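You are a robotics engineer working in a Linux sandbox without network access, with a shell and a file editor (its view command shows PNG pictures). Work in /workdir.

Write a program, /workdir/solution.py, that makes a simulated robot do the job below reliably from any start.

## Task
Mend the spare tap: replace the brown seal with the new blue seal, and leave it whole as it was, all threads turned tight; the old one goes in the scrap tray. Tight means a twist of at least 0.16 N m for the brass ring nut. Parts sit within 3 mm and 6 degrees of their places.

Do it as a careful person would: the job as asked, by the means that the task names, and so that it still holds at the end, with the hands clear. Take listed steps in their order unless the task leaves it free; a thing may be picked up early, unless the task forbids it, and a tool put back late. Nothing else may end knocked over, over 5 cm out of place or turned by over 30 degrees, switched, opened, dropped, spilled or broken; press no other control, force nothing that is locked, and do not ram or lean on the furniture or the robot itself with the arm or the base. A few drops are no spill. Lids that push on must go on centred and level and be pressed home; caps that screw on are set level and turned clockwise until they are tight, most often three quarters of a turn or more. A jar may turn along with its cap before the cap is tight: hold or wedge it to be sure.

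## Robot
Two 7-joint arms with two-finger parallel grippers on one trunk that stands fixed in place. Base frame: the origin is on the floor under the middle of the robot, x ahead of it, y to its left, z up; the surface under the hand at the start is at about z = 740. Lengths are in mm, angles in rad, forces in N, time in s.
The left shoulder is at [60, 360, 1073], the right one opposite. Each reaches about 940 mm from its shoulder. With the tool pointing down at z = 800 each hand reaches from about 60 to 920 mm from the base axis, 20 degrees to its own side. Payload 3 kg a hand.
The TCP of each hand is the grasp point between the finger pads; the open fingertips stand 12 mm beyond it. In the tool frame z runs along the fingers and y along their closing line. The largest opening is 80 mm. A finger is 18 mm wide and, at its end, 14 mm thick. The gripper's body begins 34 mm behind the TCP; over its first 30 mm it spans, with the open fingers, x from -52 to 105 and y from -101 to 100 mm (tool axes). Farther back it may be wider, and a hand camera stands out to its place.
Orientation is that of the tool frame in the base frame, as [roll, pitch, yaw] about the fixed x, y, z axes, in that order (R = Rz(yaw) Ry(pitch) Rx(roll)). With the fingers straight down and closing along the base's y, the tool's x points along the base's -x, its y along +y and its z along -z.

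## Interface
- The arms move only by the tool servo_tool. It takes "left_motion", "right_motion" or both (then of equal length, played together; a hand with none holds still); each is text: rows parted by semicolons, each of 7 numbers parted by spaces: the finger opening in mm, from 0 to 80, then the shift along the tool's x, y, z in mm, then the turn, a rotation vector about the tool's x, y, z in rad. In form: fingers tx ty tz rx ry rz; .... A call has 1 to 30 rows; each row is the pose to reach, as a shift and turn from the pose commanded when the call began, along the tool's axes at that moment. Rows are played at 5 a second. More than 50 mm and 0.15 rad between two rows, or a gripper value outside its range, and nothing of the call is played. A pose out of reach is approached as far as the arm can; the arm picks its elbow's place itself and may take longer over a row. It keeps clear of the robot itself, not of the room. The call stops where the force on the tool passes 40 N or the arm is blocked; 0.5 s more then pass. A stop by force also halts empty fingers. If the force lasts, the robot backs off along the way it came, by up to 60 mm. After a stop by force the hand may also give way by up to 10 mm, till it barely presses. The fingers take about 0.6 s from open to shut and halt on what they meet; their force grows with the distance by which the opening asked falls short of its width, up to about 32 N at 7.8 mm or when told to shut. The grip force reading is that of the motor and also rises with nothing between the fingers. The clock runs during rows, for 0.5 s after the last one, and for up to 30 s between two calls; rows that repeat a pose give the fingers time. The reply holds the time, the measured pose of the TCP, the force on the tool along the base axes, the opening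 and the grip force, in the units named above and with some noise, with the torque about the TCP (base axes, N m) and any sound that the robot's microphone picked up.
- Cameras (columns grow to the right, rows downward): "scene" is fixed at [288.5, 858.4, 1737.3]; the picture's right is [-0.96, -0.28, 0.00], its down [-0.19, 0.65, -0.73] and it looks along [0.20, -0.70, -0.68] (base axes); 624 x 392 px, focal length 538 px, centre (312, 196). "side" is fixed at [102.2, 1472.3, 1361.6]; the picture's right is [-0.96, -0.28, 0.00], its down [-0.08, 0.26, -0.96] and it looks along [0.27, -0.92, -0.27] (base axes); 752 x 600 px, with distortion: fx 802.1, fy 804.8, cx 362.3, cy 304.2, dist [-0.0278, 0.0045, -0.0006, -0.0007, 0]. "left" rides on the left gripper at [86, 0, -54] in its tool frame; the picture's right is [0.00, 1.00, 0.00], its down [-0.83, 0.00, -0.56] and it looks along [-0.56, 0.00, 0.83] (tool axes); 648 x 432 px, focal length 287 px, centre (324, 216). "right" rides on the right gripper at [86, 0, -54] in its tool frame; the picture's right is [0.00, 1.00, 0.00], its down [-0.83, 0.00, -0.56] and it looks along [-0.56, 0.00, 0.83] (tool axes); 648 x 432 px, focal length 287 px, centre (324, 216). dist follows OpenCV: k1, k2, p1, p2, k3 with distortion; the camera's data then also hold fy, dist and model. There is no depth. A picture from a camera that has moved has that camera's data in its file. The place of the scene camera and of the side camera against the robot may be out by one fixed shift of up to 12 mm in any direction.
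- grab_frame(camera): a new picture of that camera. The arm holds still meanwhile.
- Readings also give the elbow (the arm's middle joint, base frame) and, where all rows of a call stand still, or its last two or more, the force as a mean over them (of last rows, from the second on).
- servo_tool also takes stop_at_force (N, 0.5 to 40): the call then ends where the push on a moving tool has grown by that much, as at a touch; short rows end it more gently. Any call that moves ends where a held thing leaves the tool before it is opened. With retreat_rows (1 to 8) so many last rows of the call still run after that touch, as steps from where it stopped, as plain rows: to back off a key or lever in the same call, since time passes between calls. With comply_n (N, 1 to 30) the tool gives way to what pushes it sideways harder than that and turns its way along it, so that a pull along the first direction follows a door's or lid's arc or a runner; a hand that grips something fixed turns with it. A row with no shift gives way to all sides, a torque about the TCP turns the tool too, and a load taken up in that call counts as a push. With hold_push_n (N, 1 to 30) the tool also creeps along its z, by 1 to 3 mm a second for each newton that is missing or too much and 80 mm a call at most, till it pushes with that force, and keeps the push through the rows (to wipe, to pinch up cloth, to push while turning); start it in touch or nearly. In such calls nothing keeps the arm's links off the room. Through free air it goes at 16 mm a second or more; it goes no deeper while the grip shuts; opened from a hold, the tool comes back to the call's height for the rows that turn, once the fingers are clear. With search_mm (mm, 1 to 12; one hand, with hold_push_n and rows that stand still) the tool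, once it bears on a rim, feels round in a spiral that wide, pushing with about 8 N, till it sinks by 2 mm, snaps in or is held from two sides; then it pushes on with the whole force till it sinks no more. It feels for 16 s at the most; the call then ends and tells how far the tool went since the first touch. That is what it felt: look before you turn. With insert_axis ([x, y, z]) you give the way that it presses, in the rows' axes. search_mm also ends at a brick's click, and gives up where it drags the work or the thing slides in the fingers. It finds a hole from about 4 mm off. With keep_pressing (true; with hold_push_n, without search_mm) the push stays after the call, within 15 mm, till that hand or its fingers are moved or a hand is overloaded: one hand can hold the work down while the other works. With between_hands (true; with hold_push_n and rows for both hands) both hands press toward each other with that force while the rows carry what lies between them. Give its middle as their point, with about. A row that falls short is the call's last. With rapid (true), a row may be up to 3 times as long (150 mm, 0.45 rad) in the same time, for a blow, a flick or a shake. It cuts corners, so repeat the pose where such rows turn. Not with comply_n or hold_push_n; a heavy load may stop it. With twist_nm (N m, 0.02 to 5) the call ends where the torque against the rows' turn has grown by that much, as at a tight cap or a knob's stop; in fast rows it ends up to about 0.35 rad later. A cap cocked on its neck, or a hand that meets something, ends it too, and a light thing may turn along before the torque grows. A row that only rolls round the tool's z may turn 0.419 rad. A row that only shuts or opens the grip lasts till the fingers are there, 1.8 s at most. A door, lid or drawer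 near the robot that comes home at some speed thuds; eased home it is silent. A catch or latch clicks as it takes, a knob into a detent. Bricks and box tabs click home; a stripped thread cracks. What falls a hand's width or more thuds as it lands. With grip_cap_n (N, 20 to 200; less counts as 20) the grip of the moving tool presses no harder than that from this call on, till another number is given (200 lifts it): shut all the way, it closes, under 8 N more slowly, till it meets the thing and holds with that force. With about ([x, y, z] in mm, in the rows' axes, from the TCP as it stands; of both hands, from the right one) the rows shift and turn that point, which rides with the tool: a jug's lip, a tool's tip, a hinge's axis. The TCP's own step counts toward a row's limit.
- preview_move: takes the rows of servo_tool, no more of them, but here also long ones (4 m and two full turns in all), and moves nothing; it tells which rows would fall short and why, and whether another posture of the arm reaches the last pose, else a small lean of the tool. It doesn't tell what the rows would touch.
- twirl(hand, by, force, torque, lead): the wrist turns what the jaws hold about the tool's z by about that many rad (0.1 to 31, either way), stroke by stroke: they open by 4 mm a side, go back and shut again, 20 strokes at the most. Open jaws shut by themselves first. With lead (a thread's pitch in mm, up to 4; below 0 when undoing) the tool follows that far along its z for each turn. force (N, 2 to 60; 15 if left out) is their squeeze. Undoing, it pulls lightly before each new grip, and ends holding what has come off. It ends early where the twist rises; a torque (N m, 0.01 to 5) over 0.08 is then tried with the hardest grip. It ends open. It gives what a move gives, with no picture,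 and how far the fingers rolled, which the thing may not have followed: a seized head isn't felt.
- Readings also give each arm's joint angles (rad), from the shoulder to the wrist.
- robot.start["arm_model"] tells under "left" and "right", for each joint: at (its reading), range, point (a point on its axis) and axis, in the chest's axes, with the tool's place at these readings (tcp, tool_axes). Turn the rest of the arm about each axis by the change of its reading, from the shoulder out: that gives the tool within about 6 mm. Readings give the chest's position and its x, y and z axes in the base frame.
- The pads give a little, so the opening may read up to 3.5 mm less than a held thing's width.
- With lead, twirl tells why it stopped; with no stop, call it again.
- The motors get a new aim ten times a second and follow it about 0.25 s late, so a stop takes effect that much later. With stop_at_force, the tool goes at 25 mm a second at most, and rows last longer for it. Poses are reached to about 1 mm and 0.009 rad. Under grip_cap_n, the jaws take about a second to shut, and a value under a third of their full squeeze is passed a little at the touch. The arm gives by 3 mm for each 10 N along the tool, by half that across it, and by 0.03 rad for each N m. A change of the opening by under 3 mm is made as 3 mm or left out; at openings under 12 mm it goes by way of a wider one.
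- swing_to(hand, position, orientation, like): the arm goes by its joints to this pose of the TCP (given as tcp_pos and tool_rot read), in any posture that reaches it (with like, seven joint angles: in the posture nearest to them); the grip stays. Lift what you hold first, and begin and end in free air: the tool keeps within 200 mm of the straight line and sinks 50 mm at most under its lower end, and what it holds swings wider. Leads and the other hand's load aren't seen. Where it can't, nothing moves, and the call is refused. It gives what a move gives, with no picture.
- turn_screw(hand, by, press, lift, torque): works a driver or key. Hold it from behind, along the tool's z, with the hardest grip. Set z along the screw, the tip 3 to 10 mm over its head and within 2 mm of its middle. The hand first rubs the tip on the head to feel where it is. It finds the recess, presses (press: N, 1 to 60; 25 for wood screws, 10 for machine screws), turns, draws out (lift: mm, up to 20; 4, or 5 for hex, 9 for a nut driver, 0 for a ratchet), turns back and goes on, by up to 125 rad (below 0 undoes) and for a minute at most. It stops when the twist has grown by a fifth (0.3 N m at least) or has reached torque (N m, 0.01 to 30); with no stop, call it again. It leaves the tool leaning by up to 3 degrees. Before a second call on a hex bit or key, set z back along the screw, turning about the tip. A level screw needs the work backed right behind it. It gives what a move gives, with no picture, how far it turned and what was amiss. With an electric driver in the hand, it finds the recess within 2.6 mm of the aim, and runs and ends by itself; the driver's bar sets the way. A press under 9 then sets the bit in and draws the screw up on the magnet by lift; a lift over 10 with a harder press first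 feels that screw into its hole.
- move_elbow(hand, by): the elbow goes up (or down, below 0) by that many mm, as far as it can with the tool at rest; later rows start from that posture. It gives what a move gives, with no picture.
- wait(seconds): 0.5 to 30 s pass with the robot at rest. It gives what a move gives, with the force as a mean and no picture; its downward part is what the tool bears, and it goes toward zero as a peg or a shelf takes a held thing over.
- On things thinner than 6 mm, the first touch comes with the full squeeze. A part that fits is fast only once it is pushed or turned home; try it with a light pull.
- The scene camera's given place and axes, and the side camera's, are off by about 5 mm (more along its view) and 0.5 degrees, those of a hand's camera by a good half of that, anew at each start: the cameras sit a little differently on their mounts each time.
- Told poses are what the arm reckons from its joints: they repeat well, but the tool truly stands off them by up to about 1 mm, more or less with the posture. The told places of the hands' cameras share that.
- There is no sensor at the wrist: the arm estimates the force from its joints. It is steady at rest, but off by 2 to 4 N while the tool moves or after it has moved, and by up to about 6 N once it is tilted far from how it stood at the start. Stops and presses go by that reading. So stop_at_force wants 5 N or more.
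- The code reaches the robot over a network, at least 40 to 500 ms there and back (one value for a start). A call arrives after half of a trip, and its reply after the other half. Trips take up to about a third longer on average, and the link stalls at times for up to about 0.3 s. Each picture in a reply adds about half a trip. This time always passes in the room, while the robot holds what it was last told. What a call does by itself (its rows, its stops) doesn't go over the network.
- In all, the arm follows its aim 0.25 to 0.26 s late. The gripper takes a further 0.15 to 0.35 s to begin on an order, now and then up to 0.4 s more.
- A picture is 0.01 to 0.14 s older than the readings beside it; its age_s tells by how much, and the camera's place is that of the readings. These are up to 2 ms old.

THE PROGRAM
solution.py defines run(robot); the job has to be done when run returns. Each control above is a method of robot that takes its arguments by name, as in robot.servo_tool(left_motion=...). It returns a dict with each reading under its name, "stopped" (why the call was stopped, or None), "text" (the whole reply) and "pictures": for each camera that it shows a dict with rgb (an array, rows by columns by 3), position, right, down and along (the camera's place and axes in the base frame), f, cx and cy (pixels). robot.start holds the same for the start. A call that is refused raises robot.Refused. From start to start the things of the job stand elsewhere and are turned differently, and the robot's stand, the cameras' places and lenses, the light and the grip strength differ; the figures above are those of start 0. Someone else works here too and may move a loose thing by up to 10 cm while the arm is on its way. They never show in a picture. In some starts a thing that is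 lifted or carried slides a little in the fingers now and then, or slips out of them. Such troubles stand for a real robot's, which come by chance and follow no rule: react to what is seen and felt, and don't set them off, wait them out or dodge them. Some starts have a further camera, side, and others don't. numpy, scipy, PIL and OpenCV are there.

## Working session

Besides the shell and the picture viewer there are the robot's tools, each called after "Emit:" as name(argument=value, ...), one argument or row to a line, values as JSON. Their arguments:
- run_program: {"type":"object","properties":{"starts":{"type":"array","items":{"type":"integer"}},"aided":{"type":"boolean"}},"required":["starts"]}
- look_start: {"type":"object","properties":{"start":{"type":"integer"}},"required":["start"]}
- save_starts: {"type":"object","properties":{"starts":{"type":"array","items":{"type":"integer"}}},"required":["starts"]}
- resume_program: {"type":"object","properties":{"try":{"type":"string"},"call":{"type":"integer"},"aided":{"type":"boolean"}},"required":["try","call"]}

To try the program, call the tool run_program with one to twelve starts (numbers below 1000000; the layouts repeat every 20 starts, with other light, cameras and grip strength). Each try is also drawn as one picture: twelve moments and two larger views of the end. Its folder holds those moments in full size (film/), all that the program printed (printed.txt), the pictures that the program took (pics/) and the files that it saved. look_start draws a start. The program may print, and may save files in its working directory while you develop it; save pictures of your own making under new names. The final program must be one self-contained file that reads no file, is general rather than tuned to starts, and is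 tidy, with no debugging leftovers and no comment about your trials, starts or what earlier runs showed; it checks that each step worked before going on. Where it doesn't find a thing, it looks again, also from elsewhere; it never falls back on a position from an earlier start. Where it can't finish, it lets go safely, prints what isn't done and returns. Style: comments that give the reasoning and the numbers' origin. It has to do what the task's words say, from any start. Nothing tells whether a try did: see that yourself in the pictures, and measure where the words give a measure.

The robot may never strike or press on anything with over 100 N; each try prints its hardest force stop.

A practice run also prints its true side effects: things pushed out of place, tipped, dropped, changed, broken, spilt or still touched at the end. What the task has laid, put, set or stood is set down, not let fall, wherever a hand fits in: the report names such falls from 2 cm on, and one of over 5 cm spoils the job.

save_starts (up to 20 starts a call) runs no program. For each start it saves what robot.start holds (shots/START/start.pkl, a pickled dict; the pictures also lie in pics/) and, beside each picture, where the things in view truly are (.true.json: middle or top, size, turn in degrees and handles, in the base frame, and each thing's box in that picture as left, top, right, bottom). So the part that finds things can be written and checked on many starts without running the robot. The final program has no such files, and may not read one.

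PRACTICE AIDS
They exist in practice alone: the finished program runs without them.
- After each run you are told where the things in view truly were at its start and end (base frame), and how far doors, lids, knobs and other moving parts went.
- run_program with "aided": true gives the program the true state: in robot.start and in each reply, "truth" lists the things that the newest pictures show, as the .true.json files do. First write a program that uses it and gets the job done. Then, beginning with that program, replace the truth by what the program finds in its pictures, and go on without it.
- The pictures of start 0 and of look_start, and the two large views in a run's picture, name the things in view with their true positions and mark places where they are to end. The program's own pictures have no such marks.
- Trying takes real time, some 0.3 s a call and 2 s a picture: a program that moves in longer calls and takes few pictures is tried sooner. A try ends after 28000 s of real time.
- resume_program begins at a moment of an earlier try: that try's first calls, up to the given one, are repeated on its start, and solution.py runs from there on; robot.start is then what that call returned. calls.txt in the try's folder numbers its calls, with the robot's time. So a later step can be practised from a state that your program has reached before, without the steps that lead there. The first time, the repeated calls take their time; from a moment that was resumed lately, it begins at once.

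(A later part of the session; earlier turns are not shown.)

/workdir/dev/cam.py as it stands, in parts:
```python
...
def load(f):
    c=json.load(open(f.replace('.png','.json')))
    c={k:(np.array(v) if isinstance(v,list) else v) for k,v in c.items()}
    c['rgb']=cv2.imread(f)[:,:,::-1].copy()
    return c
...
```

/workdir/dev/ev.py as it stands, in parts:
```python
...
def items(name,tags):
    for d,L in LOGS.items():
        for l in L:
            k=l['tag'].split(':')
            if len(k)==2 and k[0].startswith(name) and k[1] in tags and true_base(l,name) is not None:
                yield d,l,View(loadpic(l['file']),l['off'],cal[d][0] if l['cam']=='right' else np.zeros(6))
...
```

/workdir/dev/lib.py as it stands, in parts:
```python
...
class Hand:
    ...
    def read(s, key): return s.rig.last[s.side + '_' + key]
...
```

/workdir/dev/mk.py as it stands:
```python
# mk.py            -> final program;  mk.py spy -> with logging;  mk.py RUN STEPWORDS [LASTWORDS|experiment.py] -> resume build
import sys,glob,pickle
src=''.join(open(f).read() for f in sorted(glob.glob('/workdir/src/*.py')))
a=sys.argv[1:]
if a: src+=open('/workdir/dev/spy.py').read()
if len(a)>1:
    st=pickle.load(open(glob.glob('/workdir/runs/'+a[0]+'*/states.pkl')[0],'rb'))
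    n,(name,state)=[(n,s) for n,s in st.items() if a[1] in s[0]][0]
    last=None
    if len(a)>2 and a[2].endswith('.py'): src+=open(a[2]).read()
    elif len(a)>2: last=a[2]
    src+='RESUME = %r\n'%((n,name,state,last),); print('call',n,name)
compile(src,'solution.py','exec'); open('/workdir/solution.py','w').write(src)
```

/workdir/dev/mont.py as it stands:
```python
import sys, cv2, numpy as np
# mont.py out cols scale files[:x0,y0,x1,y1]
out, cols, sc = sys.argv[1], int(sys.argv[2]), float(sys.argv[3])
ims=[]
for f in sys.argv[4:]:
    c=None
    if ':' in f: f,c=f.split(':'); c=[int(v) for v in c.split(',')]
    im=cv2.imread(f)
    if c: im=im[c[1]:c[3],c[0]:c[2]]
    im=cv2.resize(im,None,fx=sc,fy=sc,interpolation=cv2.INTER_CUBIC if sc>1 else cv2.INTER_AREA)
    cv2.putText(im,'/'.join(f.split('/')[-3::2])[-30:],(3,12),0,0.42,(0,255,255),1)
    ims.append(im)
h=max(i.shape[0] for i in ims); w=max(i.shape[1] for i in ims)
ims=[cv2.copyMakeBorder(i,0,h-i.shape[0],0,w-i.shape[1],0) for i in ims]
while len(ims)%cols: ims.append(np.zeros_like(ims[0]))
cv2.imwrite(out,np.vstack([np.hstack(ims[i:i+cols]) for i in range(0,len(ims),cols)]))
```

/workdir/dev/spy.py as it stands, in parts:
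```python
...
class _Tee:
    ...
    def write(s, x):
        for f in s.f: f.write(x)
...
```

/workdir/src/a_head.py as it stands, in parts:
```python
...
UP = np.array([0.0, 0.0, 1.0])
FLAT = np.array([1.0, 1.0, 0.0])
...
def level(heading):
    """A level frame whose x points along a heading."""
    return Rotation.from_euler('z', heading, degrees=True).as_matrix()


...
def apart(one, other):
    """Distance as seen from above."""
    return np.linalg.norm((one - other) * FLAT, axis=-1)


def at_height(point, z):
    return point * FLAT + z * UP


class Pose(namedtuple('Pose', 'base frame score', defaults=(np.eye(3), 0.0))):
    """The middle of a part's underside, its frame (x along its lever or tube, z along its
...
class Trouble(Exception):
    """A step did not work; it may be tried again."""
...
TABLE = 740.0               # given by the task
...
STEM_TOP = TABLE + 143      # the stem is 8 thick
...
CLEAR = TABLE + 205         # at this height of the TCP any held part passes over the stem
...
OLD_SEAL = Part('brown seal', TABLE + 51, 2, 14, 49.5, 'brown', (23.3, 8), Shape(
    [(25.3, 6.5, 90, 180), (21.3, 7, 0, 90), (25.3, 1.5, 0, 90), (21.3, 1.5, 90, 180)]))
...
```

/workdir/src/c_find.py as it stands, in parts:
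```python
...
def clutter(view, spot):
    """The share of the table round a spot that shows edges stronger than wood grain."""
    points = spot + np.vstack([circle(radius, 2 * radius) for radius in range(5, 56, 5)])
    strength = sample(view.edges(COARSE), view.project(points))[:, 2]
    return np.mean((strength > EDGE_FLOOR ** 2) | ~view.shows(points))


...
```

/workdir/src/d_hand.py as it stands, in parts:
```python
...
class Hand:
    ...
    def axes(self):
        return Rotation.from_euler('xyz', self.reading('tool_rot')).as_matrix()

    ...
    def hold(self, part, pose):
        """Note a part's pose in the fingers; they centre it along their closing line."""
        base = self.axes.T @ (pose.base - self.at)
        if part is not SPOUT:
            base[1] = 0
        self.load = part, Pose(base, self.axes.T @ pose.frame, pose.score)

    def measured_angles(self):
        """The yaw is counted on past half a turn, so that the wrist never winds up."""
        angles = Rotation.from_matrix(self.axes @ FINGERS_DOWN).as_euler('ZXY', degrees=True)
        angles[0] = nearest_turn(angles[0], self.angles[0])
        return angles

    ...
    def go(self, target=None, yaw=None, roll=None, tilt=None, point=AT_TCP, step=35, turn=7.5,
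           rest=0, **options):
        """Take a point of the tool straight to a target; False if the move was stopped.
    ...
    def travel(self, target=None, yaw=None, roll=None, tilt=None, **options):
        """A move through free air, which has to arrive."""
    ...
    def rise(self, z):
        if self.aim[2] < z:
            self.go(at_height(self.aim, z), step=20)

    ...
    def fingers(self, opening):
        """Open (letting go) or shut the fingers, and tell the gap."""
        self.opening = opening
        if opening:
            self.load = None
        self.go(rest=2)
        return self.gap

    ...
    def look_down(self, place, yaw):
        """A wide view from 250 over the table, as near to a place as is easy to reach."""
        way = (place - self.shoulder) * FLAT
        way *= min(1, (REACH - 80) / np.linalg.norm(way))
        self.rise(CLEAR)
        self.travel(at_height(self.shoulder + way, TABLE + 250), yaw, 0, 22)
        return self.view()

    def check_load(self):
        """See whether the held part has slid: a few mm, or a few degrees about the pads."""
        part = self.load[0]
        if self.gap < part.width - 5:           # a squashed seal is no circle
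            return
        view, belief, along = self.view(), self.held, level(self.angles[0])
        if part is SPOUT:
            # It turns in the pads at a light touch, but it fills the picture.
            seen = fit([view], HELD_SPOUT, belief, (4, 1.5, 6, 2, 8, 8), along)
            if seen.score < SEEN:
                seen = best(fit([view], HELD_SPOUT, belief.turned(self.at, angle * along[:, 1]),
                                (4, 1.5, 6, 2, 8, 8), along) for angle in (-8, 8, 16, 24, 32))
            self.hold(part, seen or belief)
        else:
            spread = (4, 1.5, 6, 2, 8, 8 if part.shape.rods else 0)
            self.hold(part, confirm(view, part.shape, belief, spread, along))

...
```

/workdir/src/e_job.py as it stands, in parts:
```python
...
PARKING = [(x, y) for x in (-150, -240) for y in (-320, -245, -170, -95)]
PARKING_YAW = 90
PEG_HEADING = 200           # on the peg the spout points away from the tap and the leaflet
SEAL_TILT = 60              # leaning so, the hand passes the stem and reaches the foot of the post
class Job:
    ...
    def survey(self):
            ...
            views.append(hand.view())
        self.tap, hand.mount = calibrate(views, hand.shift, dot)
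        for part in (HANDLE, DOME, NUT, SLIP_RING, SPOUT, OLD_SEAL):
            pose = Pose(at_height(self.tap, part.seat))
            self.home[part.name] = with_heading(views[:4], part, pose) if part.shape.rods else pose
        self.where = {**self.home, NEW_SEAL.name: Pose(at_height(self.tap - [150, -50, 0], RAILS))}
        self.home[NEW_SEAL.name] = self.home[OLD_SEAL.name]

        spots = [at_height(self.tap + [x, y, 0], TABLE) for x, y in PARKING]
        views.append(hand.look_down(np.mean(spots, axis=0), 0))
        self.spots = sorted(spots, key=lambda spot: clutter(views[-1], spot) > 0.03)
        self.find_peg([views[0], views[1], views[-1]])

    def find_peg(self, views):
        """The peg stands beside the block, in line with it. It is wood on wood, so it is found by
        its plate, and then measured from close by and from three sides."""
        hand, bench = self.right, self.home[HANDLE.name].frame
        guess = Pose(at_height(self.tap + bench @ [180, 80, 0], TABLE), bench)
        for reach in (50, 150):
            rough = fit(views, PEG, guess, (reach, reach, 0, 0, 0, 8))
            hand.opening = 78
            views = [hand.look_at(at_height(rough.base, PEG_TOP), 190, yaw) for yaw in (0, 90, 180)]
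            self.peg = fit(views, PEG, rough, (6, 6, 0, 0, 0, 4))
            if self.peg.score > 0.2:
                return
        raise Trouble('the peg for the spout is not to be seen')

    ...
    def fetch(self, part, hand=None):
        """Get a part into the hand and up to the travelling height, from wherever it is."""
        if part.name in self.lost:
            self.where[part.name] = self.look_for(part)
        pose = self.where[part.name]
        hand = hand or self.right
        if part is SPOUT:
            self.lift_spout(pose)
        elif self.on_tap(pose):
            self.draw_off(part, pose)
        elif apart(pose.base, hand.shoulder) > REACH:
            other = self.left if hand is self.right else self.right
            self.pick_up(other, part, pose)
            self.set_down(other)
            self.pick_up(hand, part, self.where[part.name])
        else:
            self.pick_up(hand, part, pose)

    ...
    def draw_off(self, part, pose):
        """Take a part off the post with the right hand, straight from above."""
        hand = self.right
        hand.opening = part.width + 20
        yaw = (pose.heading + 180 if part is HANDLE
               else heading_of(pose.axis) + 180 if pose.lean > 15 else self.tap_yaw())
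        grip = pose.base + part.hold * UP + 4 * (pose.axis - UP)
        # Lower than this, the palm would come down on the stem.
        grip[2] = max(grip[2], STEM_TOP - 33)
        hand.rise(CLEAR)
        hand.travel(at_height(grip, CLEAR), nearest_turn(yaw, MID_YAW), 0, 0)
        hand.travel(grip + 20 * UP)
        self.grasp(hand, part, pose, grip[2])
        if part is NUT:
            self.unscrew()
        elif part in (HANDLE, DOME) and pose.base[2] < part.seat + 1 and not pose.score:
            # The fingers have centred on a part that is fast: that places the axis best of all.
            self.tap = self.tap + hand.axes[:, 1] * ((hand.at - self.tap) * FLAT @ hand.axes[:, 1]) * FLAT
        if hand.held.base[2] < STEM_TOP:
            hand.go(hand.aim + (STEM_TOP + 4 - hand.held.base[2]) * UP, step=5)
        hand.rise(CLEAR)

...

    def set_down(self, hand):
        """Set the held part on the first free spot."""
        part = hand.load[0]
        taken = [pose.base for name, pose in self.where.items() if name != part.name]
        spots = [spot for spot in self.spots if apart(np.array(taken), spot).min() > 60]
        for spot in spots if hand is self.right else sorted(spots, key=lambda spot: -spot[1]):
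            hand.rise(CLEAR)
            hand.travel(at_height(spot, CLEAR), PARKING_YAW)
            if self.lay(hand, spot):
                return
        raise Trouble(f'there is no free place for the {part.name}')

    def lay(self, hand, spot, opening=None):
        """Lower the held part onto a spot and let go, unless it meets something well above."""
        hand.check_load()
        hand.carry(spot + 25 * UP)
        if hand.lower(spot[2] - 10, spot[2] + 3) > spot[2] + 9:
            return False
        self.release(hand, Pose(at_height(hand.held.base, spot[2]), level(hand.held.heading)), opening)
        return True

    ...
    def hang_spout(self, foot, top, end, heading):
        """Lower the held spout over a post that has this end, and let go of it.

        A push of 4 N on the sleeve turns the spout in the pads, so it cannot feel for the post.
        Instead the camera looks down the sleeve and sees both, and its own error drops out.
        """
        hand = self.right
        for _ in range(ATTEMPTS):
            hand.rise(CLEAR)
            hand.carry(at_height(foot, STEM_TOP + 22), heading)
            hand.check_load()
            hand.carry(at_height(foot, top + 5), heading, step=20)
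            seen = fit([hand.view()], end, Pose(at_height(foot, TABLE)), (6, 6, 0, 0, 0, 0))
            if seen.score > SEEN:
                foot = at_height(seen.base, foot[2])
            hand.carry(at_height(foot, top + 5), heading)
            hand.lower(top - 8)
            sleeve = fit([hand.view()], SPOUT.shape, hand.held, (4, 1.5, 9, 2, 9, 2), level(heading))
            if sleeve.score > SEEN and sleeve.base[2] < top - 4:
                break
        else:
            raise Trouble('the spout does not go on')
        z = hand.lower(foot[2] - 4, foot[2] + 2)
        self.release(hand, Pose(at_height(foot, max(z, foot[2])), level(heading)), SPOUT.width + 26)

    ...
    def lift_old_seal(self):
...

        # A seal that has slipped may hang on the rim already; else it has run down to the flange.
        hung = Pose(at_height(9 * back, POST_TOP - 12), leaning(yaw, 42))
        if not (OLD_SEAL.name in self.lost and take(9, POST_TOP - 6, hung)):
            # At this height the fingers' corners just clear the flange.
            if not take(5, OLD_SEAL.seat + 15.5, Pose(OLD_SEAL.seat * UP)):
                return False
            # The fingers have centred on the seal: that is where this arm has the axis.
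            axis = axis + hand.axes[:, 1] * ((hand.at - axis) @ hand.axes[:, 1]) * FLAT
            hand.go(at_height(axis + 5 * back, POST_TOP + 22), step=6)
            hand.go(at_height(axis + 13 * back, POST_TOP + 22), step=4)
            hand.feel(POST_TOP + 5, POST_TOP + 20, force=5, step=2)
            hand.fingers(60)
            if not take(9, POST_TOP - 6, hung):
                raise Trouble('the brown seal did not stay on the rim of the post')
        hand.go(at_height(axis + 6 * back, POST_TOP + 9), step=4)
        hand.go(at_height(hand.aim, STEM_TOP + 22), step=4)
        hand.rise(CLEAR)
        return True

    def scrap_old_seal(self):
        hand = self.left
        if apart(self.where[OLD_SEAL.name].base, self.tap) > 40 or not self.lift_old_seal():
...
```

```bash
cd /workdir && cat > dev/tr.sh <<'E'
#!/bin/bash
# tr.sh RUN FROM TO : compact trace between two call numbers
awk -v a=$2 -v b=$3 '{n=($1=="##")?$2:$1} n ~ /^[0-9]+$/ {c=n+0} c>=a && c<=b' /workdir/runs/$1*/trace.txt | sed -E "s/[a-z_]+\/([a-z_]+\/[a-z_]+) /\1 /; s/^([0-9]+) ([a-z_]+\/)+([a-z_]+\/[a-z_]+) /\1 \3 /; s/the force on the tool changed.*(\[|$)/TOUCH /; s/ +/ /g; s/\[ /[/g; s/'stop_at_force': /f/; s/ Tz [-0-9.]+//" | cut -c1-${4:-170}
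E
chmod +x dev/tr.sh; dev/tr.sh 044_start4 111 175; dev/tr.sh 044_start11 113 175
```

```text
111 lift_spout/travel r t233 [-51. 35.8 944.5] [145.2 0.1 0. ] F [0. -1.8 0.8] gap 45.0 
112 lift_spout/view PIC right
113 lift_spout/travel r t235 [-53.2 36.1 864.4] [146.4 0.1 -0.1] F [0.8 0. -0.6] gap 45.0 
114 grasp/feel r t237 [-52.9 35.6 838.5] [146.3 0.1 -0.1] F [0.7 0. 1.2] gap 45.0 {f8} 
115 grasp/fingers r t239 [-53. 35.7 838.5] [146.3 0.2 -0.1] F [0. 0.5 1. ] gap 18.7 
116 fetch/lift_spout r t240 [-51.5 34.9 843.5] [146.3 0.1 -2.2] F [-1.7 1.1 -3.8] gap 18.7 
117 fetch/lift_spout r t243 [-52. 34.4 903.6] [146.3 0.1 -2.1] F [0.2 1.1 -5. ] gap 18.7 
118 lift_spout/rise r t244 [-52. 34.4 944.7] [146.3 0.1 -2.2] F [2.9 0.9 -2.5] gap 18.7 
119 carry/travel r t246 [21.9 -200.4 946.1] [-160.4 0.2 -2.3] F [-0.3 0.3 -2.2] gap 18.7 
120 check_load/view PIC right
 load spout moved [-0.5 0.3 1.2] axis [0.3 -0.1] head -160.1 score 0.65 base z 905.4 ERR [-0.8 -1.2 0.9] true tilt 0 yaw -161.0
121 carry/travel r t249 [20.7 -199.9 831.1] [-160.3 -0. -2.6] F [1.6 -0.8 -0.6] gap 18.7 
122 hang_spout/view PIC right
123 carry/travel r t250 [21.5 -200.7 831.4] [-160.4 -0. -2.6] F [1.4 -0.4 -2.2] gap 18.7 
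124 lower/feel r t252 [21.6 -200.3 823.5] [-160.4 -0. -2.6] F [0.6 -0.8 -1.2] gap 18.7 {f6} r5 TOUCH 
125 lower/feel r t253 [21.5 -200.3 823.4] [-160.4 -0. -2.6] F [0.8 -1. -3.3] gap 18.7 {f6} r2 TOUCH 
126 hang_spout/view PIC right
127 hang_spout/rise r t256 [21.1 -201. 944.5] [-160.4 -0. -2.6] F [1.2 1.1 -3. ] gap 18.7 
128 carry/travel r t257 [21.1 -200.8 945.6] [-160.4 -0. -2.6] F [0.3 1.1 -3.8] gap 18.7 
129 check_load/view PIC right
 load spout moved [-0.9 -0.4 0.6] axis [0.3 0.2] head -156.2 score 0.66 base z 905.2 ERR [-0.6 -0.3 0.7] true tilt 0 yaw -160.0
130 carry/travel r t260 [19.3 -196.8 831.7] [-164.3 -0.1 -2.9] F [0.3 -0.5 -1.3] gap 18.7 
131 hang_spout/view PIC right
132 carry/travel r t261 [19.7 -197.3 831.5] [-164.3 -0.1 -3. ] F [1.3 -0.3 -3.5] gap 18.7 
133 lower/feel r t263 [19.9 -197.3 818.5] [-164.3 -0.1 -3. ] F [1.3 0.4 -0.5] gap 18.7 {f6} 
134 hang_spout/view PIC right
135 lower/feel r t266 [20. -197.3 793.3] [-164.3 -0.1 -3. ] F [-0.7 0.6 -2.7] gap 18.7 {f6} r10 TOUCH 
136 release/fingers r t268 [20. -197.3 793.2] [-164.3 -0.1 -3. ] F [-0.6 0.6 -0.1] gap 44.6 
137 release/rise r t270 [20.1 -197.4 944.5] [-164.3 -0.1 -3. ] F [-0.9 -2.5 -2.7] gap 44.6 
## 137 put the brown seal in the scrap tray
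138 clear_away/travel r t275 [-123.8 -276.8 977.8] [37. -0.1 -0.4] F [1.2 2.1 0.4] gap 44.6 
139 clear_away/travel r t276 [-129.8 -279.8 979.5] [29.8 0.3 -0.1] F [1.6 0.4 1.1] gap 44.6 
140 lift_old_seal/travel l t280 [-32.9 115.4 998.9] [104.6 0.1 44.7] F [1.4 2.9 0. ] gap 76.0 
141 lift_old_seal/travel l t281 [-1.7 4.1 930.8] [104.6 -0. 59.7] F [0. -0.2 -1.2] gap 76.0 
142 take/travel l t283 [-0.9 5.5 821.7] [104.7 -0. 59.8] F [1.5 1.1 -2. ] gap 76.0 
143 grasp/feel l t285 [-0.8 5.1 806. ] [104.6 0. 59.8] F [1.7 1.6 -1. ] gap 76.0 {f8} 
144 grasp/fingers l t287 [-1. 5.3 806.3] [104.7 -0.4 60. ] F [1.5 0.3 -1.4] gap 49.3 
145 scrap_old_seal/lift_old_seal l t290 [4.9 5.7 876.9] [104.6 -0.4 60.1] F [1.8 0.7 -1.2] gap 49.3 
146 scrap_old_seal/lift_old_seal l t291 [3. 14.2 876.6] [104.6 -0.4 60. ] F [0. -1.3 -3.1] gap 49.3 
147 lift_old_seal/feel l t293 [2.8 13.8 870.4] [104.6 -0.4 60. ] F [1.9 1.1 -2.2] gap 49.3 {f5} r6 TOUCH 
148 lift_old_seal/fingers l t294 [2.8 13.8 870.4] [104.6 -0.4 60. ] F [1.8 0.9 -2.7] gap 60.1 
149 take/travel l t295 [3.8 10.9 863.8] [104.6 -0.4 60. ] F [0.2 0.5 -3.6] gap 60.1 
150 grasp/feel l t297 [4. 10.5 848.5] [104.6 -0.3 60.1] F [1.9 -0.7 -0.8] gap 60.1 {f8} 
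151 grasp/fingers l t303 [1.8 10.1 848.6] [104.5 -0.1 60.1] F [-3.8 3.2 0.6] gap 46.4 
152 grasp/fingers l t306 [1.8 10.1 848.6] [104.7 -0.1 60.1] F [3.5 1.1 -1.2] gap 69.1 
Trying to put the brown seal in the scrap tray: the brown seal did not stay on the rim of the post.
153 let_go/rise l t307 [3.3 10.3 945. ] [104.7 -0.1 60.1] F [0.5 0.9 -3. ] gap 69.1 
154 clear_away/travel r t308 [-130.1 -280.1 979.4] [30. 0.3 -0.1] F [0.4 -0.4 -0.7] gap 44.6 
155 lift_old_seal/travel l t310 [-30.8 116.5 1000.4] [104.9 -0. 45. ] F [1.9 -0.1 -0.1] gap 76.3 
156 lift_old_seal/travel l t311 [-0.6 5.3 930.2] [104.7 0. 59.8] F [2.1 0.7 -1.5] gap 76.3 
157 take/travel l t313 [-1.7 8.6 863.2] [104.7 0. 59.9] F [0.3 -0.3 -2.1] gap 76.3 
158 grasp/feel l t314 [-2.3 8.5 849.1] [104.7 0. 59.9] F [2.5 0.2 -0.8] gap 76.3 {f8} 
159 grasp/fingers l t316 [0.9 10.8 851.3] [105. -0.6 60.1] F [8.2 0.2 0.4] gap 48.6 
160 scrap_old_seal/lift_old_seal l t318 [0.2 10.3 860.8] [105.3 -0.2 59.7] F [2.8 4.6 -5.4] gap 48.6 
161 scrap_old_seal/lift_old_seal l t320 [-2.2 6. 891.7] [105. -0.1 60.1] F [-0.2 -0.7 -1.6] gap 22.0 r8 the held thing left the tool; the commanded pose is now the measur
Trying to put the brown seal in the scrap tray: the brown seal slipped out of the fingers.
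162 let_go/fingers l t322 [-2.2 6.2 891.6] [105. -0.1 60.1] F [-0.2 -0.8 -1.8] gap 75.6 
163 let_go/rise l t323 [-2.2 6.4 944.9] [105. -0.2 60. ] F [1.4 -0.4 -3.7] gap 75.6 
164 clear_away/travel r t324 [-130.1 -280.2 979.4] [30. 0.3 -0.1] F [1.1 -1.7 0.5] gap 44.6 
165 lift_old_seal/travel l t326 [-31.4 115.3 999.9] [105. -0.1 45.2] F [1.6 -0.6 -1.9] gap 75.6 
166 lift_old_seal/travel l t328 [-1.5 4.4 930.4] [105. -0. 60.] F [1.6 -0.5 -1.9] gap 75.6 
167 take/travel l t330 [-2.9 8.5 863.9] [105. -0. 60.] F [1. 0.2 -0.6] gap 75.6 
168 grasp/feel l t331 [-2.5 8.7 849.1] [105. -0. 60.] F [0. -0.9 -3.4] gap 75.6 {f8} 
169 grasp/fingers l t337 [1.1 11. 850.4] [105.4 -0.4 59.9] F [10.1 -0.4 -1.9] gap 45.4 
170 grasp/fingers l t339 [1.1 11. 850.4] [105.4 -0.4 59.9] F [2.8 -0.6 -2.1] gap 69.5 
171 take/travel l t340 [-2. 4.7 821.6] [104.9 -0. 60. ] F [0.8 0.3 -2.7] gap 69.5 
172 grasp/feel l t342 [-1. 4.8 807.5] [105. 0. 59.9] F [1.7 2.2 -1.1] gap 69.5 {f8} 
173 grasp/fingers l t344 [-0.9 4.8 807.4] [104.7 0. 59.8] F [1.5 0.8 -1.5] gap 40.0 
174 grasp/fingers l t345 [-0.9 4.8 807.4] [104.7 0. 59.8] F [1.6 2.1 -1.5] gap 69.8 
175 clear_away/rise l t347 [-1.5 5.4 944.8] [104.8 0. 59.7] F [0.1 1.3 -3. ] gap 69.8 
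113 lift_spout/travel r t235 [-53.2 36.2 863.5] [145.8 -0.1 0. ] F [0.6 -0.3 -0.5] gap 44.8 
114 grasp/feel r t237 [-53.2 35.6 838.1] [145.8 -0.1 0. ] F [0.5 -0.9 0.6] gap 44.8 {f8} 
115 grasp/fingers r t239 [-53.2 35.6 838.5] [145.8 -0.1 0. ] F [0.9 -1.2 0. ] gap 18.7 
116 fetch/lift_spout r t240 [-52.9 34.7 844.2] [145.9 -0.1 -1.9] F [-0.6 0.1 -2.9] gap 18.7 
117 fetch/lift_spout r t243 [-52.5 35.1 902.9] [145.9 -0.1 -1.8] F [-0.3 -0.8 -3.7] gap 18.7 
118 lift_spout/rise r t244 [-52.6 34.5 944.9] [145.9 -0.1 -1.9] F [0.1 -0.9 -3.9] gap 18.7 
119 carry/travel r t246 [21.3 -201.8 946.8] [-160.4 -0. -2.1] F [-1.1 0.6 -3.6] gap 18.7 
120 check_load/view PIC right
 load spout moved [-0.3 0.9 0.1] axis [0.6 0.1] head -168.7 score 0.63 base z 905.2 ERR [-0.5 0.3 0.7] true tilt 0 yaw -160.0
121 carry/travel r t249 [24.3 -208.6 832.8] [-151.5 -0. -2.4] F [-0.4 -1. -2.5] gap 18.7 
122 hang_spout/view PIC right
123 carry/travel r t250 [24.7 -208.6 833.1] [-151.6 -0. -2.4] F [-0.1 -1.2 -2.8] gap 18.7 
124 lower/feel r t252 [25. -209.2 819.5] [-151.6 -0. -2.4] F [1.1 -0.9 -2.9] gap 18.7 {f6} 
125 hang_spout/view PIC right
126 lower/feel r t256 [25. -209.8 792.7] [-151.5 -0.1 -2.2] F [-0.1 -0.6 -3. ] gap 18.7 {f6} r10 TOUCH 
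127 release/fingers r t258 [25.1 -209.7 792.7] [-151.6 0.2 -2.8] F [0.4 -1.8 -0.9] gap 44.6 
128 release/rise r t260 [24.3 -209.3 945.1] [-151.6 0.2 -2.8] F [0.9 -1.3 -0.6] gap 44.6 
## 128 put the brown seal in the scrap tray
129 clear_away/travel r t265 [-117.6 -274.5 977.1] [44.8 -0.1 -0.5] F [-0.1 0.6 -0.1] gap 44.6 
130 clear_away/travel r t266 [-129.6 -280.4 980.1] [30.1 0.1 -0.2] F [0.1 -1.6 -1.4] gap 44.6 
131 lift_old_seal/travel l t270 [-32.4 115.2 1001.5] [105.1 -0. 45.3] F [1.1 -2.5 -4.2] gap 76.0 
132 lift_old_seal/travel l t271 [-2. 4.2 930.3] [104.9 0.1 60.1] F [-0.8 -2.2 -3.5] gap 76.0 
133 take/travel l t273 [-1.8 4.2 820.9] [104.8 0.1 60.1] F [0.8 -2.1 -4. ] gap 76.0 
134 grasp/feel l t275 [-1.6 4.5 806.8] [104.9 0. 60.1] F [1.2 -2. -3.1] gap 76.0 {f8} 
135 grasp/fingers l t277 [-1.7 4.4 806.5] [104.9 0. 60.1] F [1.3 -2. -3.4] gap 49.3 
136 scrap_old_seal/lift_old_seal l t280 [-2.1 4. 877.1] [104.9 0.1 60.1] F [0.5 -0.9 -4.9] gap 49.3 
137 scrap_old_seal/lift_old_seal l t281 [-4.7 11.9 877.6] [104.9 0.1 60.1] F [-0.9 -2.7 -3.9] gap 49.3 
138 lift_old_seal/feel l t283 [-4.7 11.8 870.4] [104.9 0.1 60.1] F [0.7 -2.9 -2.8] gap 49.3 {f5} r6 TOUCH 
139 lift_old_seal/fingers l t284 [-4.7 11.8 870.4] [104.9 0.1 60.1] F [0.7 -3. -3.3] gap 60.5 
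140 take/travel l t285 [-3.2 8.2 863.9] [104.8 0.1 60.1] F [0. 0.1 -3.1] gap 60.5 
141 grasp/feel l t287 [-3.2 8.3 848.9] [104.9 0.1 60.1] F [1.7 -0.6 -2.3] gap 60.5 {f8} 
142 grasp/fingers l t289 [-3.3 8.3 849. ] [104.9 0.1 60.1] F [1.7 -0.5 -2.1] gap 49.9 
143 scrap_old_seal/lift_old_seal l t290 [-2.9 7.4 862.6] [104.9 0.2 59.9] F [-3.1 3.6 -7.5] gap 49.9 
144 scrap_old_seal/lift_old_seal l t293 [-2.8 5.6 904.5] [105. 0.1 60.3] F [1.6 -2.9 -5.3] gap 22.9 
145 lift_old_seal/rise l t294 [-2.5 5.8 945. ] [104.9 0.2 60.2] F [1.6 -0.7 -5.8] gap 22.9 
146 look_down/travel l t296 [-56. 234.3 989.7] [105. 0.2 22. ] F [0.2 -1.8 -3.3] gap 22.9 
147 look_down/view PIC left
148 carry/travel l t298 [73.8 204.6 859.2] [104.7 -0. 18.3] F [1.7 -1.6 -0.9] gap 22.9 
149 scrap_old_seal/view PIC left
 load brown seal moved [0. 0. 0.] axis [0.2 0.2] head 104.7 score 0.00 base z 854.8 
150 carry/travel l t299 [73.3 204.5 773. ] [104.7 0. 18.2] F [-0.6 -2.2 -3.2] gap 22.9 
151 lower/feel l t302 [73.9 204.4 758.4] [104.7 0. 18.2] F [-0.6 0.1 -0.7] gap 22.9 {f6} r7 TOUCH 
152 lower/feel l t303 [74.3 204. 758.4] [104.7 0. 18.2] F [0.6 1. -2.5] gap 22.9 {f6} r3 TOUCH 
Trying to put the brown seal in the scrap tray: something is in the way over the scrap tray.
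153 set_down/rise l t305 [73.8 204.8 944.5] [104.7 0. 18.2] F [1.4 -1.2 -3.4] gap 22.9 
154 set_down/travel l t308 [-239.7 -94.4 946. ] [90. 0.1 18.2] F [-0.3 -0.3 -1.2] gap 22.9 
 load brown seal moved [0. 0. 0.] axis [0.1 0. ] head 89.9 score 0.00 base z 941.6 
155 carry/travel l t310 [-240.6 -99.5 770.3] [90.1 0.1 18.4] F [-3.2 -0.5 -1.5] gap 22.9 
156 lower/feel l t312 [-240.5 -99.8 754.6] [90. 0.1 18.3] F [-1.9 -0.9 -1.5] gap 22.9 {f6} r8 TOUCH 
157 lower/feel l t314 [-240.5 -99.9 754.6] [90. 0.1 18.3] F [0.4 -1. -1.3] gap 22.9 {f6} r3 TOUCH 
158 set_down/rise l t316 [-241.5 -98.7 945. ] [89.9 0.2 18.3] F [0.7 -1.8 -2.4] gap 22.9 
159 set_down/travel l t318 [-240.5 -125.8 944.6] [89.9 0.2 18.4] F [-0.5 -0.1 -1.5] gap 22.9 
Trying to put the brown seal in the scrap tray: the left hand cannot reach its goal.
160 set_down/rise l t318 [-240.8 -126.2 945.1] [89.9 0.2 18.4] F [-0.6 0.4 -1.4] gap 22.9 
161 set_down/travel l t319 [-241.4 -95.4 944.6] [89.9 0.3 18.4] F [0.2 -3. -2. ] gap 22.9 
 load brown seal moved [0. 0. 0.] axis [0.3 -0.2] head 89.9 score 0.00 base z 940.2 
162 carry/travel l t321 [-239.2 -98.4 770.2] [89.8 0.2 18.2] F [-0.4 -0.7 0.1] gap 22.9 
163 lower/feel l t323 [-238.8 -98.5 754.3] [89.8 0.1 18.1] F [0.3 -1.7 -2.1] gap 22.9 {f6} r8 TOUCH 
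164 lower/feel l t324 [-239.7 -98.5 754.4] [89.8 0.1 18.1] F [-0.3 -0.6 -3.9] gap 22.9 {f6} r3 TOUCH 
165 set_down/rise l t327 [-240.2 -98.9 945.2] [89.8 0.1 18.1] F [0.5 -0.2 -1.3] gap 22.9 
166 set_down/travel l t328 [-240.8 -125.6 945.2] [89.8 0.1 18.1] F [-0.1 -1.8 -1.8] gap 22.9 
Trying to put the brown seal in the scrap tray: the left hand cannot reach its goal.
167 set_down/travel l t329 [-241.4 -95. 944.2] [89.8 0.1 18.1] F [-1. -2.9 -0.8] gap 22.9 
 load brown seal moved [0. 0. 0.] axis [0. 0.] head 89.8 score 0.00 base z 939.8 
168 carry/travel l t330 [-239.2 -98.8 770. ] [89.8 0.1 18.2] F [-1.4 -0.2 -1.6] gap 22.9 
169 lower/feel l t333 [-239.5 -98.9 754.5] [89.8 0.1 18.1] F [-0.1 0.8 -1. ] gap 22.9 {f6} r8 TOUCH 
170 lower/feel l t334 [-239.5 -98.8 754.5] [89.8 0.1 18.1] F [-0.7 -1.6 0.5] gap 22.9 {f6} r3 TOUCH 
171 set_down/rise l t336 [-239.9 -98.6 945.1] [89.8 0.1 18.1] F [-0.2 -0.9 -2.4] gap 22.9 
172 set_down/travel l t337 [-240.5 -125.1 944.9] [89.8 0.2 18.1] F [-0.7 -1.6 -2. ] gap 22.9 
Trying to put the brown seal in the scrap tray: the left hand cannot reach its goal.
173 set_down/rise l t338 [-240.5 -125. 944.9] [89.8 0.1 18.1] F [-0.9 -1.5 -2. ] gap 22.9 
174 set_down/travel l t339 [-240.5 -95.5 944.3] [89.8 0.1 18.1] F [-0.3 -1.3 -1.1] gap 22.9 
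 load brown seal moved [0. 0. 0.] axis [0. 0.] head 89.8 score 0.00 base z 939.9 
175 carry/travel l t341 [-239.7 -99. 769.2] [89.8 0.1 18.2] F [-1.4 -1.8 -0.9] gap 22.9 
```

```bash
cd /workdir && python - <<'E'
def between(s,a,b,new):
    i=s.index(a); j=s.index(b,i); return s[:i]+new+s[j:]
p='src/d_hand.py'; s=open(p).read()
s=s.replace("belief, (4, 1.5, 6, 2, 8, 8), along)\n            if","belief, (4, 1.5, 6, 2, 8, 0), along)\n            if").replace("(4, 1.5, 6, 2, 8, 8), along) for angle","(4, 1.5, 6, 2, 8, 0), along) for angle")
s=s.replace('''    def measured_angles(self):''','''    def centred(self, point):
        """A point, shifted level onto the middle between the fingers."""
        closing = self.axes[:, 1] * FLAT
        return point + closing * ((self.at - point) @ closing)

    def measured_angles(self):''')
open(p,'w').write(s)
p='src/e_job.py'; s=open(p).read()
s=s.replace("self.tap = self.tap + hand.axes[:, 1] * ((hand.at - self.tap) * FLAT @ hand.axes[:, 1]) * FLAT","self.tap = hand.centred(self.tap)")
s=s.replace("axis = axis + hand.axes[:, 1] * ((hand.at - axis) @ hand.axes[:, 1]) * FLAT","axis = hand.centred(axis)")
s=s.replace("(4, 1.5, 9, 2, 9, 2), level(heading))","(4, 1.5, 9, 2, 9, 0), level(heading))")
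s=s.replace('''        hand.go(at_height(hand.aim, STEM_TOP + 22), step=4)
        hand.rise(CLEAR)
        return True
''','''        hand.go(at_height(hand.aim, STEM_TOP + 22), step=4)
        # Leaning back by the angle at which it hung levels it, flush with the fingertips.
        hand.travel(at_height(hand.aim, CLEAR), tilt=SEAL_TILT - 42)
        hand.hold(OLD_SEAL, Pose(hand.at - 14 * UP))
        return True
''')
s=between(s,'    def set_down(self','    def lay(self','''    def free_spots(self, hand, offsets):
        """These places beside the tap, with those first where a picture shows bare table."""
        spots = [at_height(self.tap + [x, y, 0], TABLE) for x, y in offsets]
        view = hand.look_down(np.mean(spots, axis=0), 0)
        return sorted(spots, key=lambda spot: clutter(view, spot) > 0.03), view

    def set_down(self, hand, shared=False):
        """Set the held part on the first free spot; a shared one is in reach of both hands."""
        part = hand.load[0]
        spots = self.free_spots(hand, HANDOVER)[0] if shared or hand is self.left else self.spots
        taken = np.array([pose.base for name, pose in self.where.items() if name != part.name])
        for spot in spots:
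            if apart(taken, spot).min() > 60:
                hand.rise(CLEAR)
                hand.travel(at_height(spot, CLEAR), PARKING_YAW)
                if self.lay(hand, spot):
                    return
        raise Trouble(f'there is no free place for the {part.name}')

''')
s=s.replace("            self.set_down(other)\n","            self.set_down(other, shared=True)\n")
s=between(s,"        spots = [at_height(self.tap + [x, y, 0], TABLE) for x, y in PARKING]","    def find_peg",'''        self.spots, view = self.free_spots(hand, PARKING)
        self.find_peg([*views[:2], view])

''')
s=s.replace("PARKING_YAW = 90","HANDOVER = [(-250, y) for y in (60, -10, 130, 200)]\nPARKING_YAW = 90")
open(p,'w').write(s)
E
python dev/mk.py spy; grep -n "PIC" runs/044_start4/trace.txt | tail -12; python dev/mont.py /tmp/m.png 3 0.8 $(ls runs/044_start4/pics/*.png | tail -6); dev/tr.sh 044_start4 175 200
```

```text
130:120 take_off_spout/park_spout/hang_spout/_cl/check_load/view PIC right
133:122 take_off_spout/park_spout/hang_spout/view PIC right
137:126 take_off_spout/park_spout/hang_spout/view PIC right
140:129 take_off_spout/park_spout/hang_spout/_cl/check_load/view PIC right
143:131 take_off_spout/park_spout/hang_spout/view PIC right
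146:134 take_off_spout/park_spout/hang_spout/view PIC right
193:178 scrap_old_seal/fetch/look_for/look_at/view PIC right
195:180 scrap_old_seal/fetch/look_for/look_at/view PIC right
219:203 scrap_old_seal/fetch/look_for/look_at/view PIC right
221:205 scrap_old_seal/fetch/look_for/look_at/view PIC right
244:227 scrap_old_seal/fetch/look_for/look_at/view PIC right
246:229 scrap_old_seal/fetch/look_for/look_at/view PIC right
175 clear_away/rise l t347 [-1.5 5.4 944.8] [104.8 0. 59.7] F [0.1 1.3 -3. ] gap 69.8 
176 clear_away/travel l t351 [-205.4 479.5 1080.1] [0.1 -0.1 20.1] F [0.7 -0.1 0.9] gap 69.8 
177 look_at/travel r t354 [4.8 -0. 950.6] [0.2 0.1 10.2] F [0.7 -2.6 -1.4] gap 77.8 
178 look_at/view PIC right
179 look_at/travel r t359 [-2.6 5.2 950.2] [120. -0.1 9.9] F [2.4 0. 0.7] gap 77.8 
180 look_at/view PIC right
181 draw_off/travel r t363 [6.2 2.7 945.3] [-162.7 -0. 0.1] F [0.1 -0.4 -0.9] gap 69.8 
182 draw_off/travel r t364 [5.7 3.4 883.3] [-162.9 0. 0.1] F [2.3 -0.8 -1.3] gap 69.8 
183 grasp/feel r t366 [6.3 3. 863.2] [-162.9 0. 0.1] F [-0.1 -1.6 -1.2] gap 69.8 {f8} 
184 grasp/fingers r t367 [6.7 2. 863.8] [-163. -0. -0.1] F [2.8 -2.1 0.8] gap 49.3 
185 fetch/draw_off r t370 [6.4 3. 900.2] [-163. -0.2 0. ] F [0.3 0.5 -1.4] gap 29.5 r8 the held thing left the tool; the commanded pose is now the measure 
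Trying to put the brown seal in the scrap tray: the brown seal slipped out of the fingers.
186 let_go/fingers r t372 [6.4 3. 900.2] [-163. -0.2 0. ] F [0.3 0.4 -1.5] gap 76.0 
187 let_go/rise r t373 [6.2 2.5 944.8] [-163. -0.2 0. ] F [0.9 0.1 -1.2] gap 76.0 
188 clear_away/travel r t378 [-123.8 -268.4 979.2] [37. 0. 0.1] F [0.1 0.1 -1.1] gap 76.0 
189 clear_away/travel r t379 [-130.2 -280.2 980.6] [30.1 -0. -0. ] F [0.7 0.4 -1.6] gap 76.0 
190 lift_old_seal/travel l t383 [-30.1 116.9 999.4] [105.3 0.4 44.8] F [1.2 0.1 -0.5] gap 76.0 
191 lift_old_seal/travel l t384 [-0.2 5.2 929.4] [105.3 -0.1 59.9] F [0.6 -1.4 -3.3] gap 76.0 
192 take/travel l t386 [-1.4 10. 864.6] [105.4 -0.1 60.1] F [1.2 -0.7 -0.5] gap 76.0 
193 grasp/feel l t387 [-1.9 9.1 848.6] [105.3 -0.1 60. ] F [1.4 -2.6 -2.8] gap 76.0 {f8} 
194 grasp/fingers l t393 [0.8 11.7 849.3] [105.6 -0.3 59.9] F [5. 1.7 -2.9] gap 45.7 
195 grasp/fingers l t395 [0.8 11.8 849.4] [105.7 -0.5 59.9] F [0.8 0.2 -3.9] gap 69.8 
196 take/travel l t396 [-1.1 4.8 821.4] [105.2 0.1 60.1] F [-0.8 1.5 0.8] gap 69.8 
197 grasp/feel l t398 [-1.1 4.3 805.5] [105.2 0.2 60. ] F [2.2 2.2 -1.6] gap 69.8 {f8} 
198 grasp/fingers l t400 [-0.7 4.5 805.7] [105.1 0.1 59.9] F [1.6 -0.2 -1.9] gap 40.0 
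199 grasp/fingers l t401 [-0.7 4.5 805.7] [105.1 0.1 59.9] F [2.1 1. -1.9] gap 69.8 
200 clear_away/rise l t403 [-1.6 4.7 944.5] [105.1 0.1 59.8] F [2.1 -0.4 -2.7] gap 69.8 
```

View /tmp/m.png

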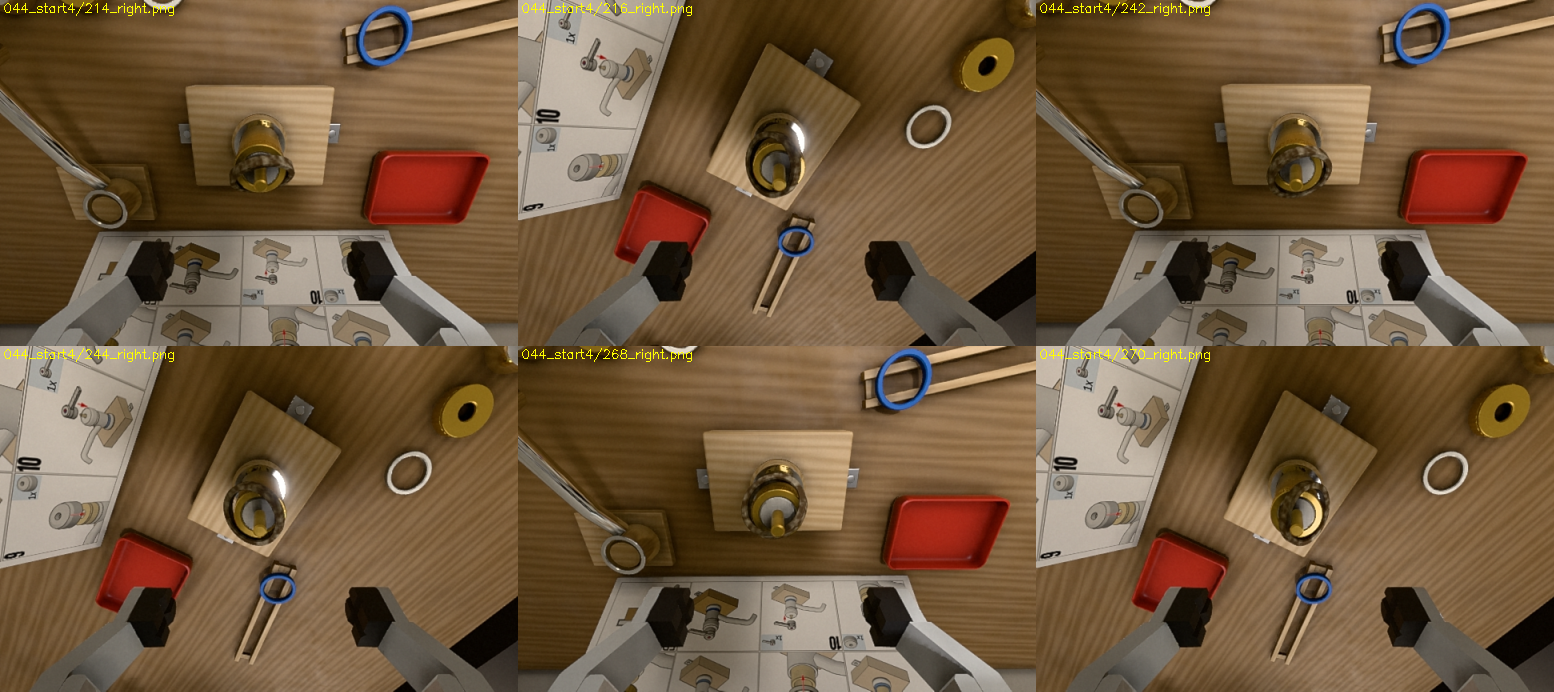

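Emit:
run_program(
  starts=[4,11],
  aided=true,
)

```text
start 4: the program ran to its end; ended at 579 s after 263 calls; force stops 0; side effects: none; picture: runs/045_start4/film.png
truly, at the start (base frame, mm): foot gasket middle [685.0, -100.0, 777.0], turned -90.0 degrees; foot flange middle [685.0, -100.0, 785.0], turned -90.0 degrees; blue seal middle [585.0, 22.0, 756.0], turned -78.0 degrees; swivel spout middle [621.0, -55.0, 839.0], turned 145.0 degrees; slip ring middle [685.0, -99.0, 840.0], turned -90.0 degrees; dome cover middle [685.0, -100.0, 856.0], turned -90.0 degrees; chrome handle middle [685.0, -137.0, 887.0], turned -90.0 degrees; brown seal middle [685.0, -100.0, 795.0], turned -90.0 degrees; scrap top [755.0, 110.0, 744.0], turned -90.0 degrees; swan neck spout middle [675.0, 380.0, 810.0], turned -90.0 degrees; ring rest middle [571.0, 91.0, 746.0], turned -78.0 degrees; scrap tray middle [755.0, 110.0, 751.0], turned -90.0 degrees; blue knob middle [575.0, 390.0, 753.0], turned -90.0 degrees; clear housing middle [665.0, 480.0, 804.0], turned -90.0 degrees; clear housing middle [565.0, 480.0, 804.0], turned -90.0 degrees; clear housing middle [765.0, 480.0, 804.0], turned -90.0 degrees
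truly, at the end (base frame, mm): foot gasket middle [685.0, -100.0, 777.0], turned -90.0 degrees; foot flange middle [684.0, -100.0, 785.0], turned -90.0 degrees; blue seal middle [685.0, -100.0, 795.0], turned 100.0 degrees; swivel spout middle [623.0, -53.0, 839.0], turned 143.0 degrees; slip ring middle [685.0, -100.0, 839.0], turned -127.0 degrees; dome cover middle [685.0, -100.0, 856.0], turned -91.0 degrees; chrome handle middle [685.0, -137.0, 887.0], turned -91.0 degrees; brown seal middle [757.0, 112.0, 748.0], turned -92.0 degrees; scrap top [755.0, 110.0, 744.0], turned -90.0 degrees; leaflet middle [925.0, -122.0, 873.0], turned -90.0 degrees; clear housing middle [565.0, 480.0, 804.0], turned -90.0 degrees; scrap tray middle [755.0, 110.0, 751.0], turned -90.0 degrees; ring rest middle [572.0, 91.0, 746.0], turned -78.0 degrees; clear housing middle [665.0, 480.0, 804.0], turned -90.0 degrees; blue knob middle [575.0, 390.0, 753.0], turned -90.0 degrees; swan neck spout middle [675.0, 380.0, 810.0], turned -90.0 degrees
   brown seal: [0.7 0.9 5.7] 2.5 0.66
   blue seal: [0. 0. 0.] 0.0 0.42
   spout: [0. 0. 0.] 0.0 0.62
   slip ring: [0. 0. 0.] 0.0 0.44
   ring nut: [0. 0. 0.] 0.0 0.70
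   dome: [0. 0. 0.] 0.0 0.69
   handle: [0. 0. 0.] 0.0 0.75
The tap is mended.
t=579 calls=263

start 11: the program ran to its end; ended at 666 s after 343 calls; force stops 6, the hardest at 40 N; side effects: mt worn is still touched; picture: runs/045_start11/film.png
truly, at the start (base frame, mm): foot gasket middle [735.0, -200.0, 777.0], turned -90.0 degrees; foot flange middle [735.0, -200.0, 785.0], turned -90.0 degrees; blue seal middle [547.0, -148.0, 756.0], turned -93.0 degrees; swivel spout middle [671.0, -155.0, 839.0], turned 145.0 degrees; slip ring middle [735.0, -199.0, 840.0], turned -90.0 degrees; dome cover middle [735.0, -200.0, 856.0], turned -90.0 degrees; chrome handle middle [735.0, -237.0, 887.0], turned -90.0 degrees; brown seal middle [735.0, -200.0, 795.0], turned -90.0 degrees; scrap top [805.0, 10.0, 744.0], turned -90.0 degrees; swan neck spout middle [725.0, 280.0, 810.0], turned -90.0 degrees; blue knob middle [625.0, 290.0, 753.0], turned -90.0 degrees; clear housing middle [615.0, 380.0, 804.0], turned -90.0 degrees; clear housing middle [715.0, 380.0, 804.0], turned -90.0 degrees; ring rest middle [551.0, -78.0, 746.0], turned -93.0 degrees; scrap tray middle [805.0, 10.0, 751.0], turned -90.0 degrees; clear housing middle [815.0, 380.0, 804.0], turned -90.0 degrees
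truly, at the end (base frame, mm): foot gasket middle [736.0, -200.0, 777.0], turned -90.0 degrees; foot flange middle [736.0, -200.0, 785.0], turned -90.0 degrees; blue seal middle [547.0, -148.0, 756.0], turned -93.0 degrees; swivel spout middle [741.0, -407.0, 791.0], turned -160.0 degrees; slip ring middle [578.0, -295.0, 744.0], turned -138.0 degrees; valve cartridge middle [735.0, -200.0, 853.0], turned -90.0 degrees; brass ring nut middle [585.0, -371.0, 748.0], turned -106.0 degrees; dome cover middle [585.0, -445.0, 752.0], turned -146.0 degrees; chrome handle middle [585.0, -557.0, 758.0], turned -90.0 degrees; brown seal middle [486.0, -69.0, 750.0], turned -100.0 degrees; scrap top [805.0, 10.0, 744.0], turned -90.0 degrees; ring rest middle [551.0, -78.0, 746.0], turned -93.0 degrees; scrap tray middle [805.0, 10.0, 751.0], turned -90.0 degrees; blue knob middle [625.0, 290.0, 753.0], turned -90.0 degrees; swan neck spout middle [725.0, 280.0, 810.0], turned -90.0 degrees
Trying to put the brown seal in the scrap tray: the left hand cannot reach its goal.
Trying to put the brown seal in the scrap tray: there is no free place for the brown seal.
Trying to put the brown seal in the scrap tray: there is no free place for the brown seal.
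Trying to put the brown seal in the scrap tray: there is no free place for the brown seal.
Trying to put the brown seal in the scrap tray: there is no free place for the brown seal.
Trying to let go: there is no free place for the brown seal.
Trying to let go: there is no free place for the brown seal.
Trying to let go: there is no free place for the brown seal.
Trying to let go: there is no free place for the brown seal.
Trying to let go: there is no free place for the brown seal.
Not done: put the brown seal in the scrap tray; put on the blue seal; put on the spout; put on the slip ring; put on the ring nut; put on the dome; put on the handle.
t=666 calls=343
```

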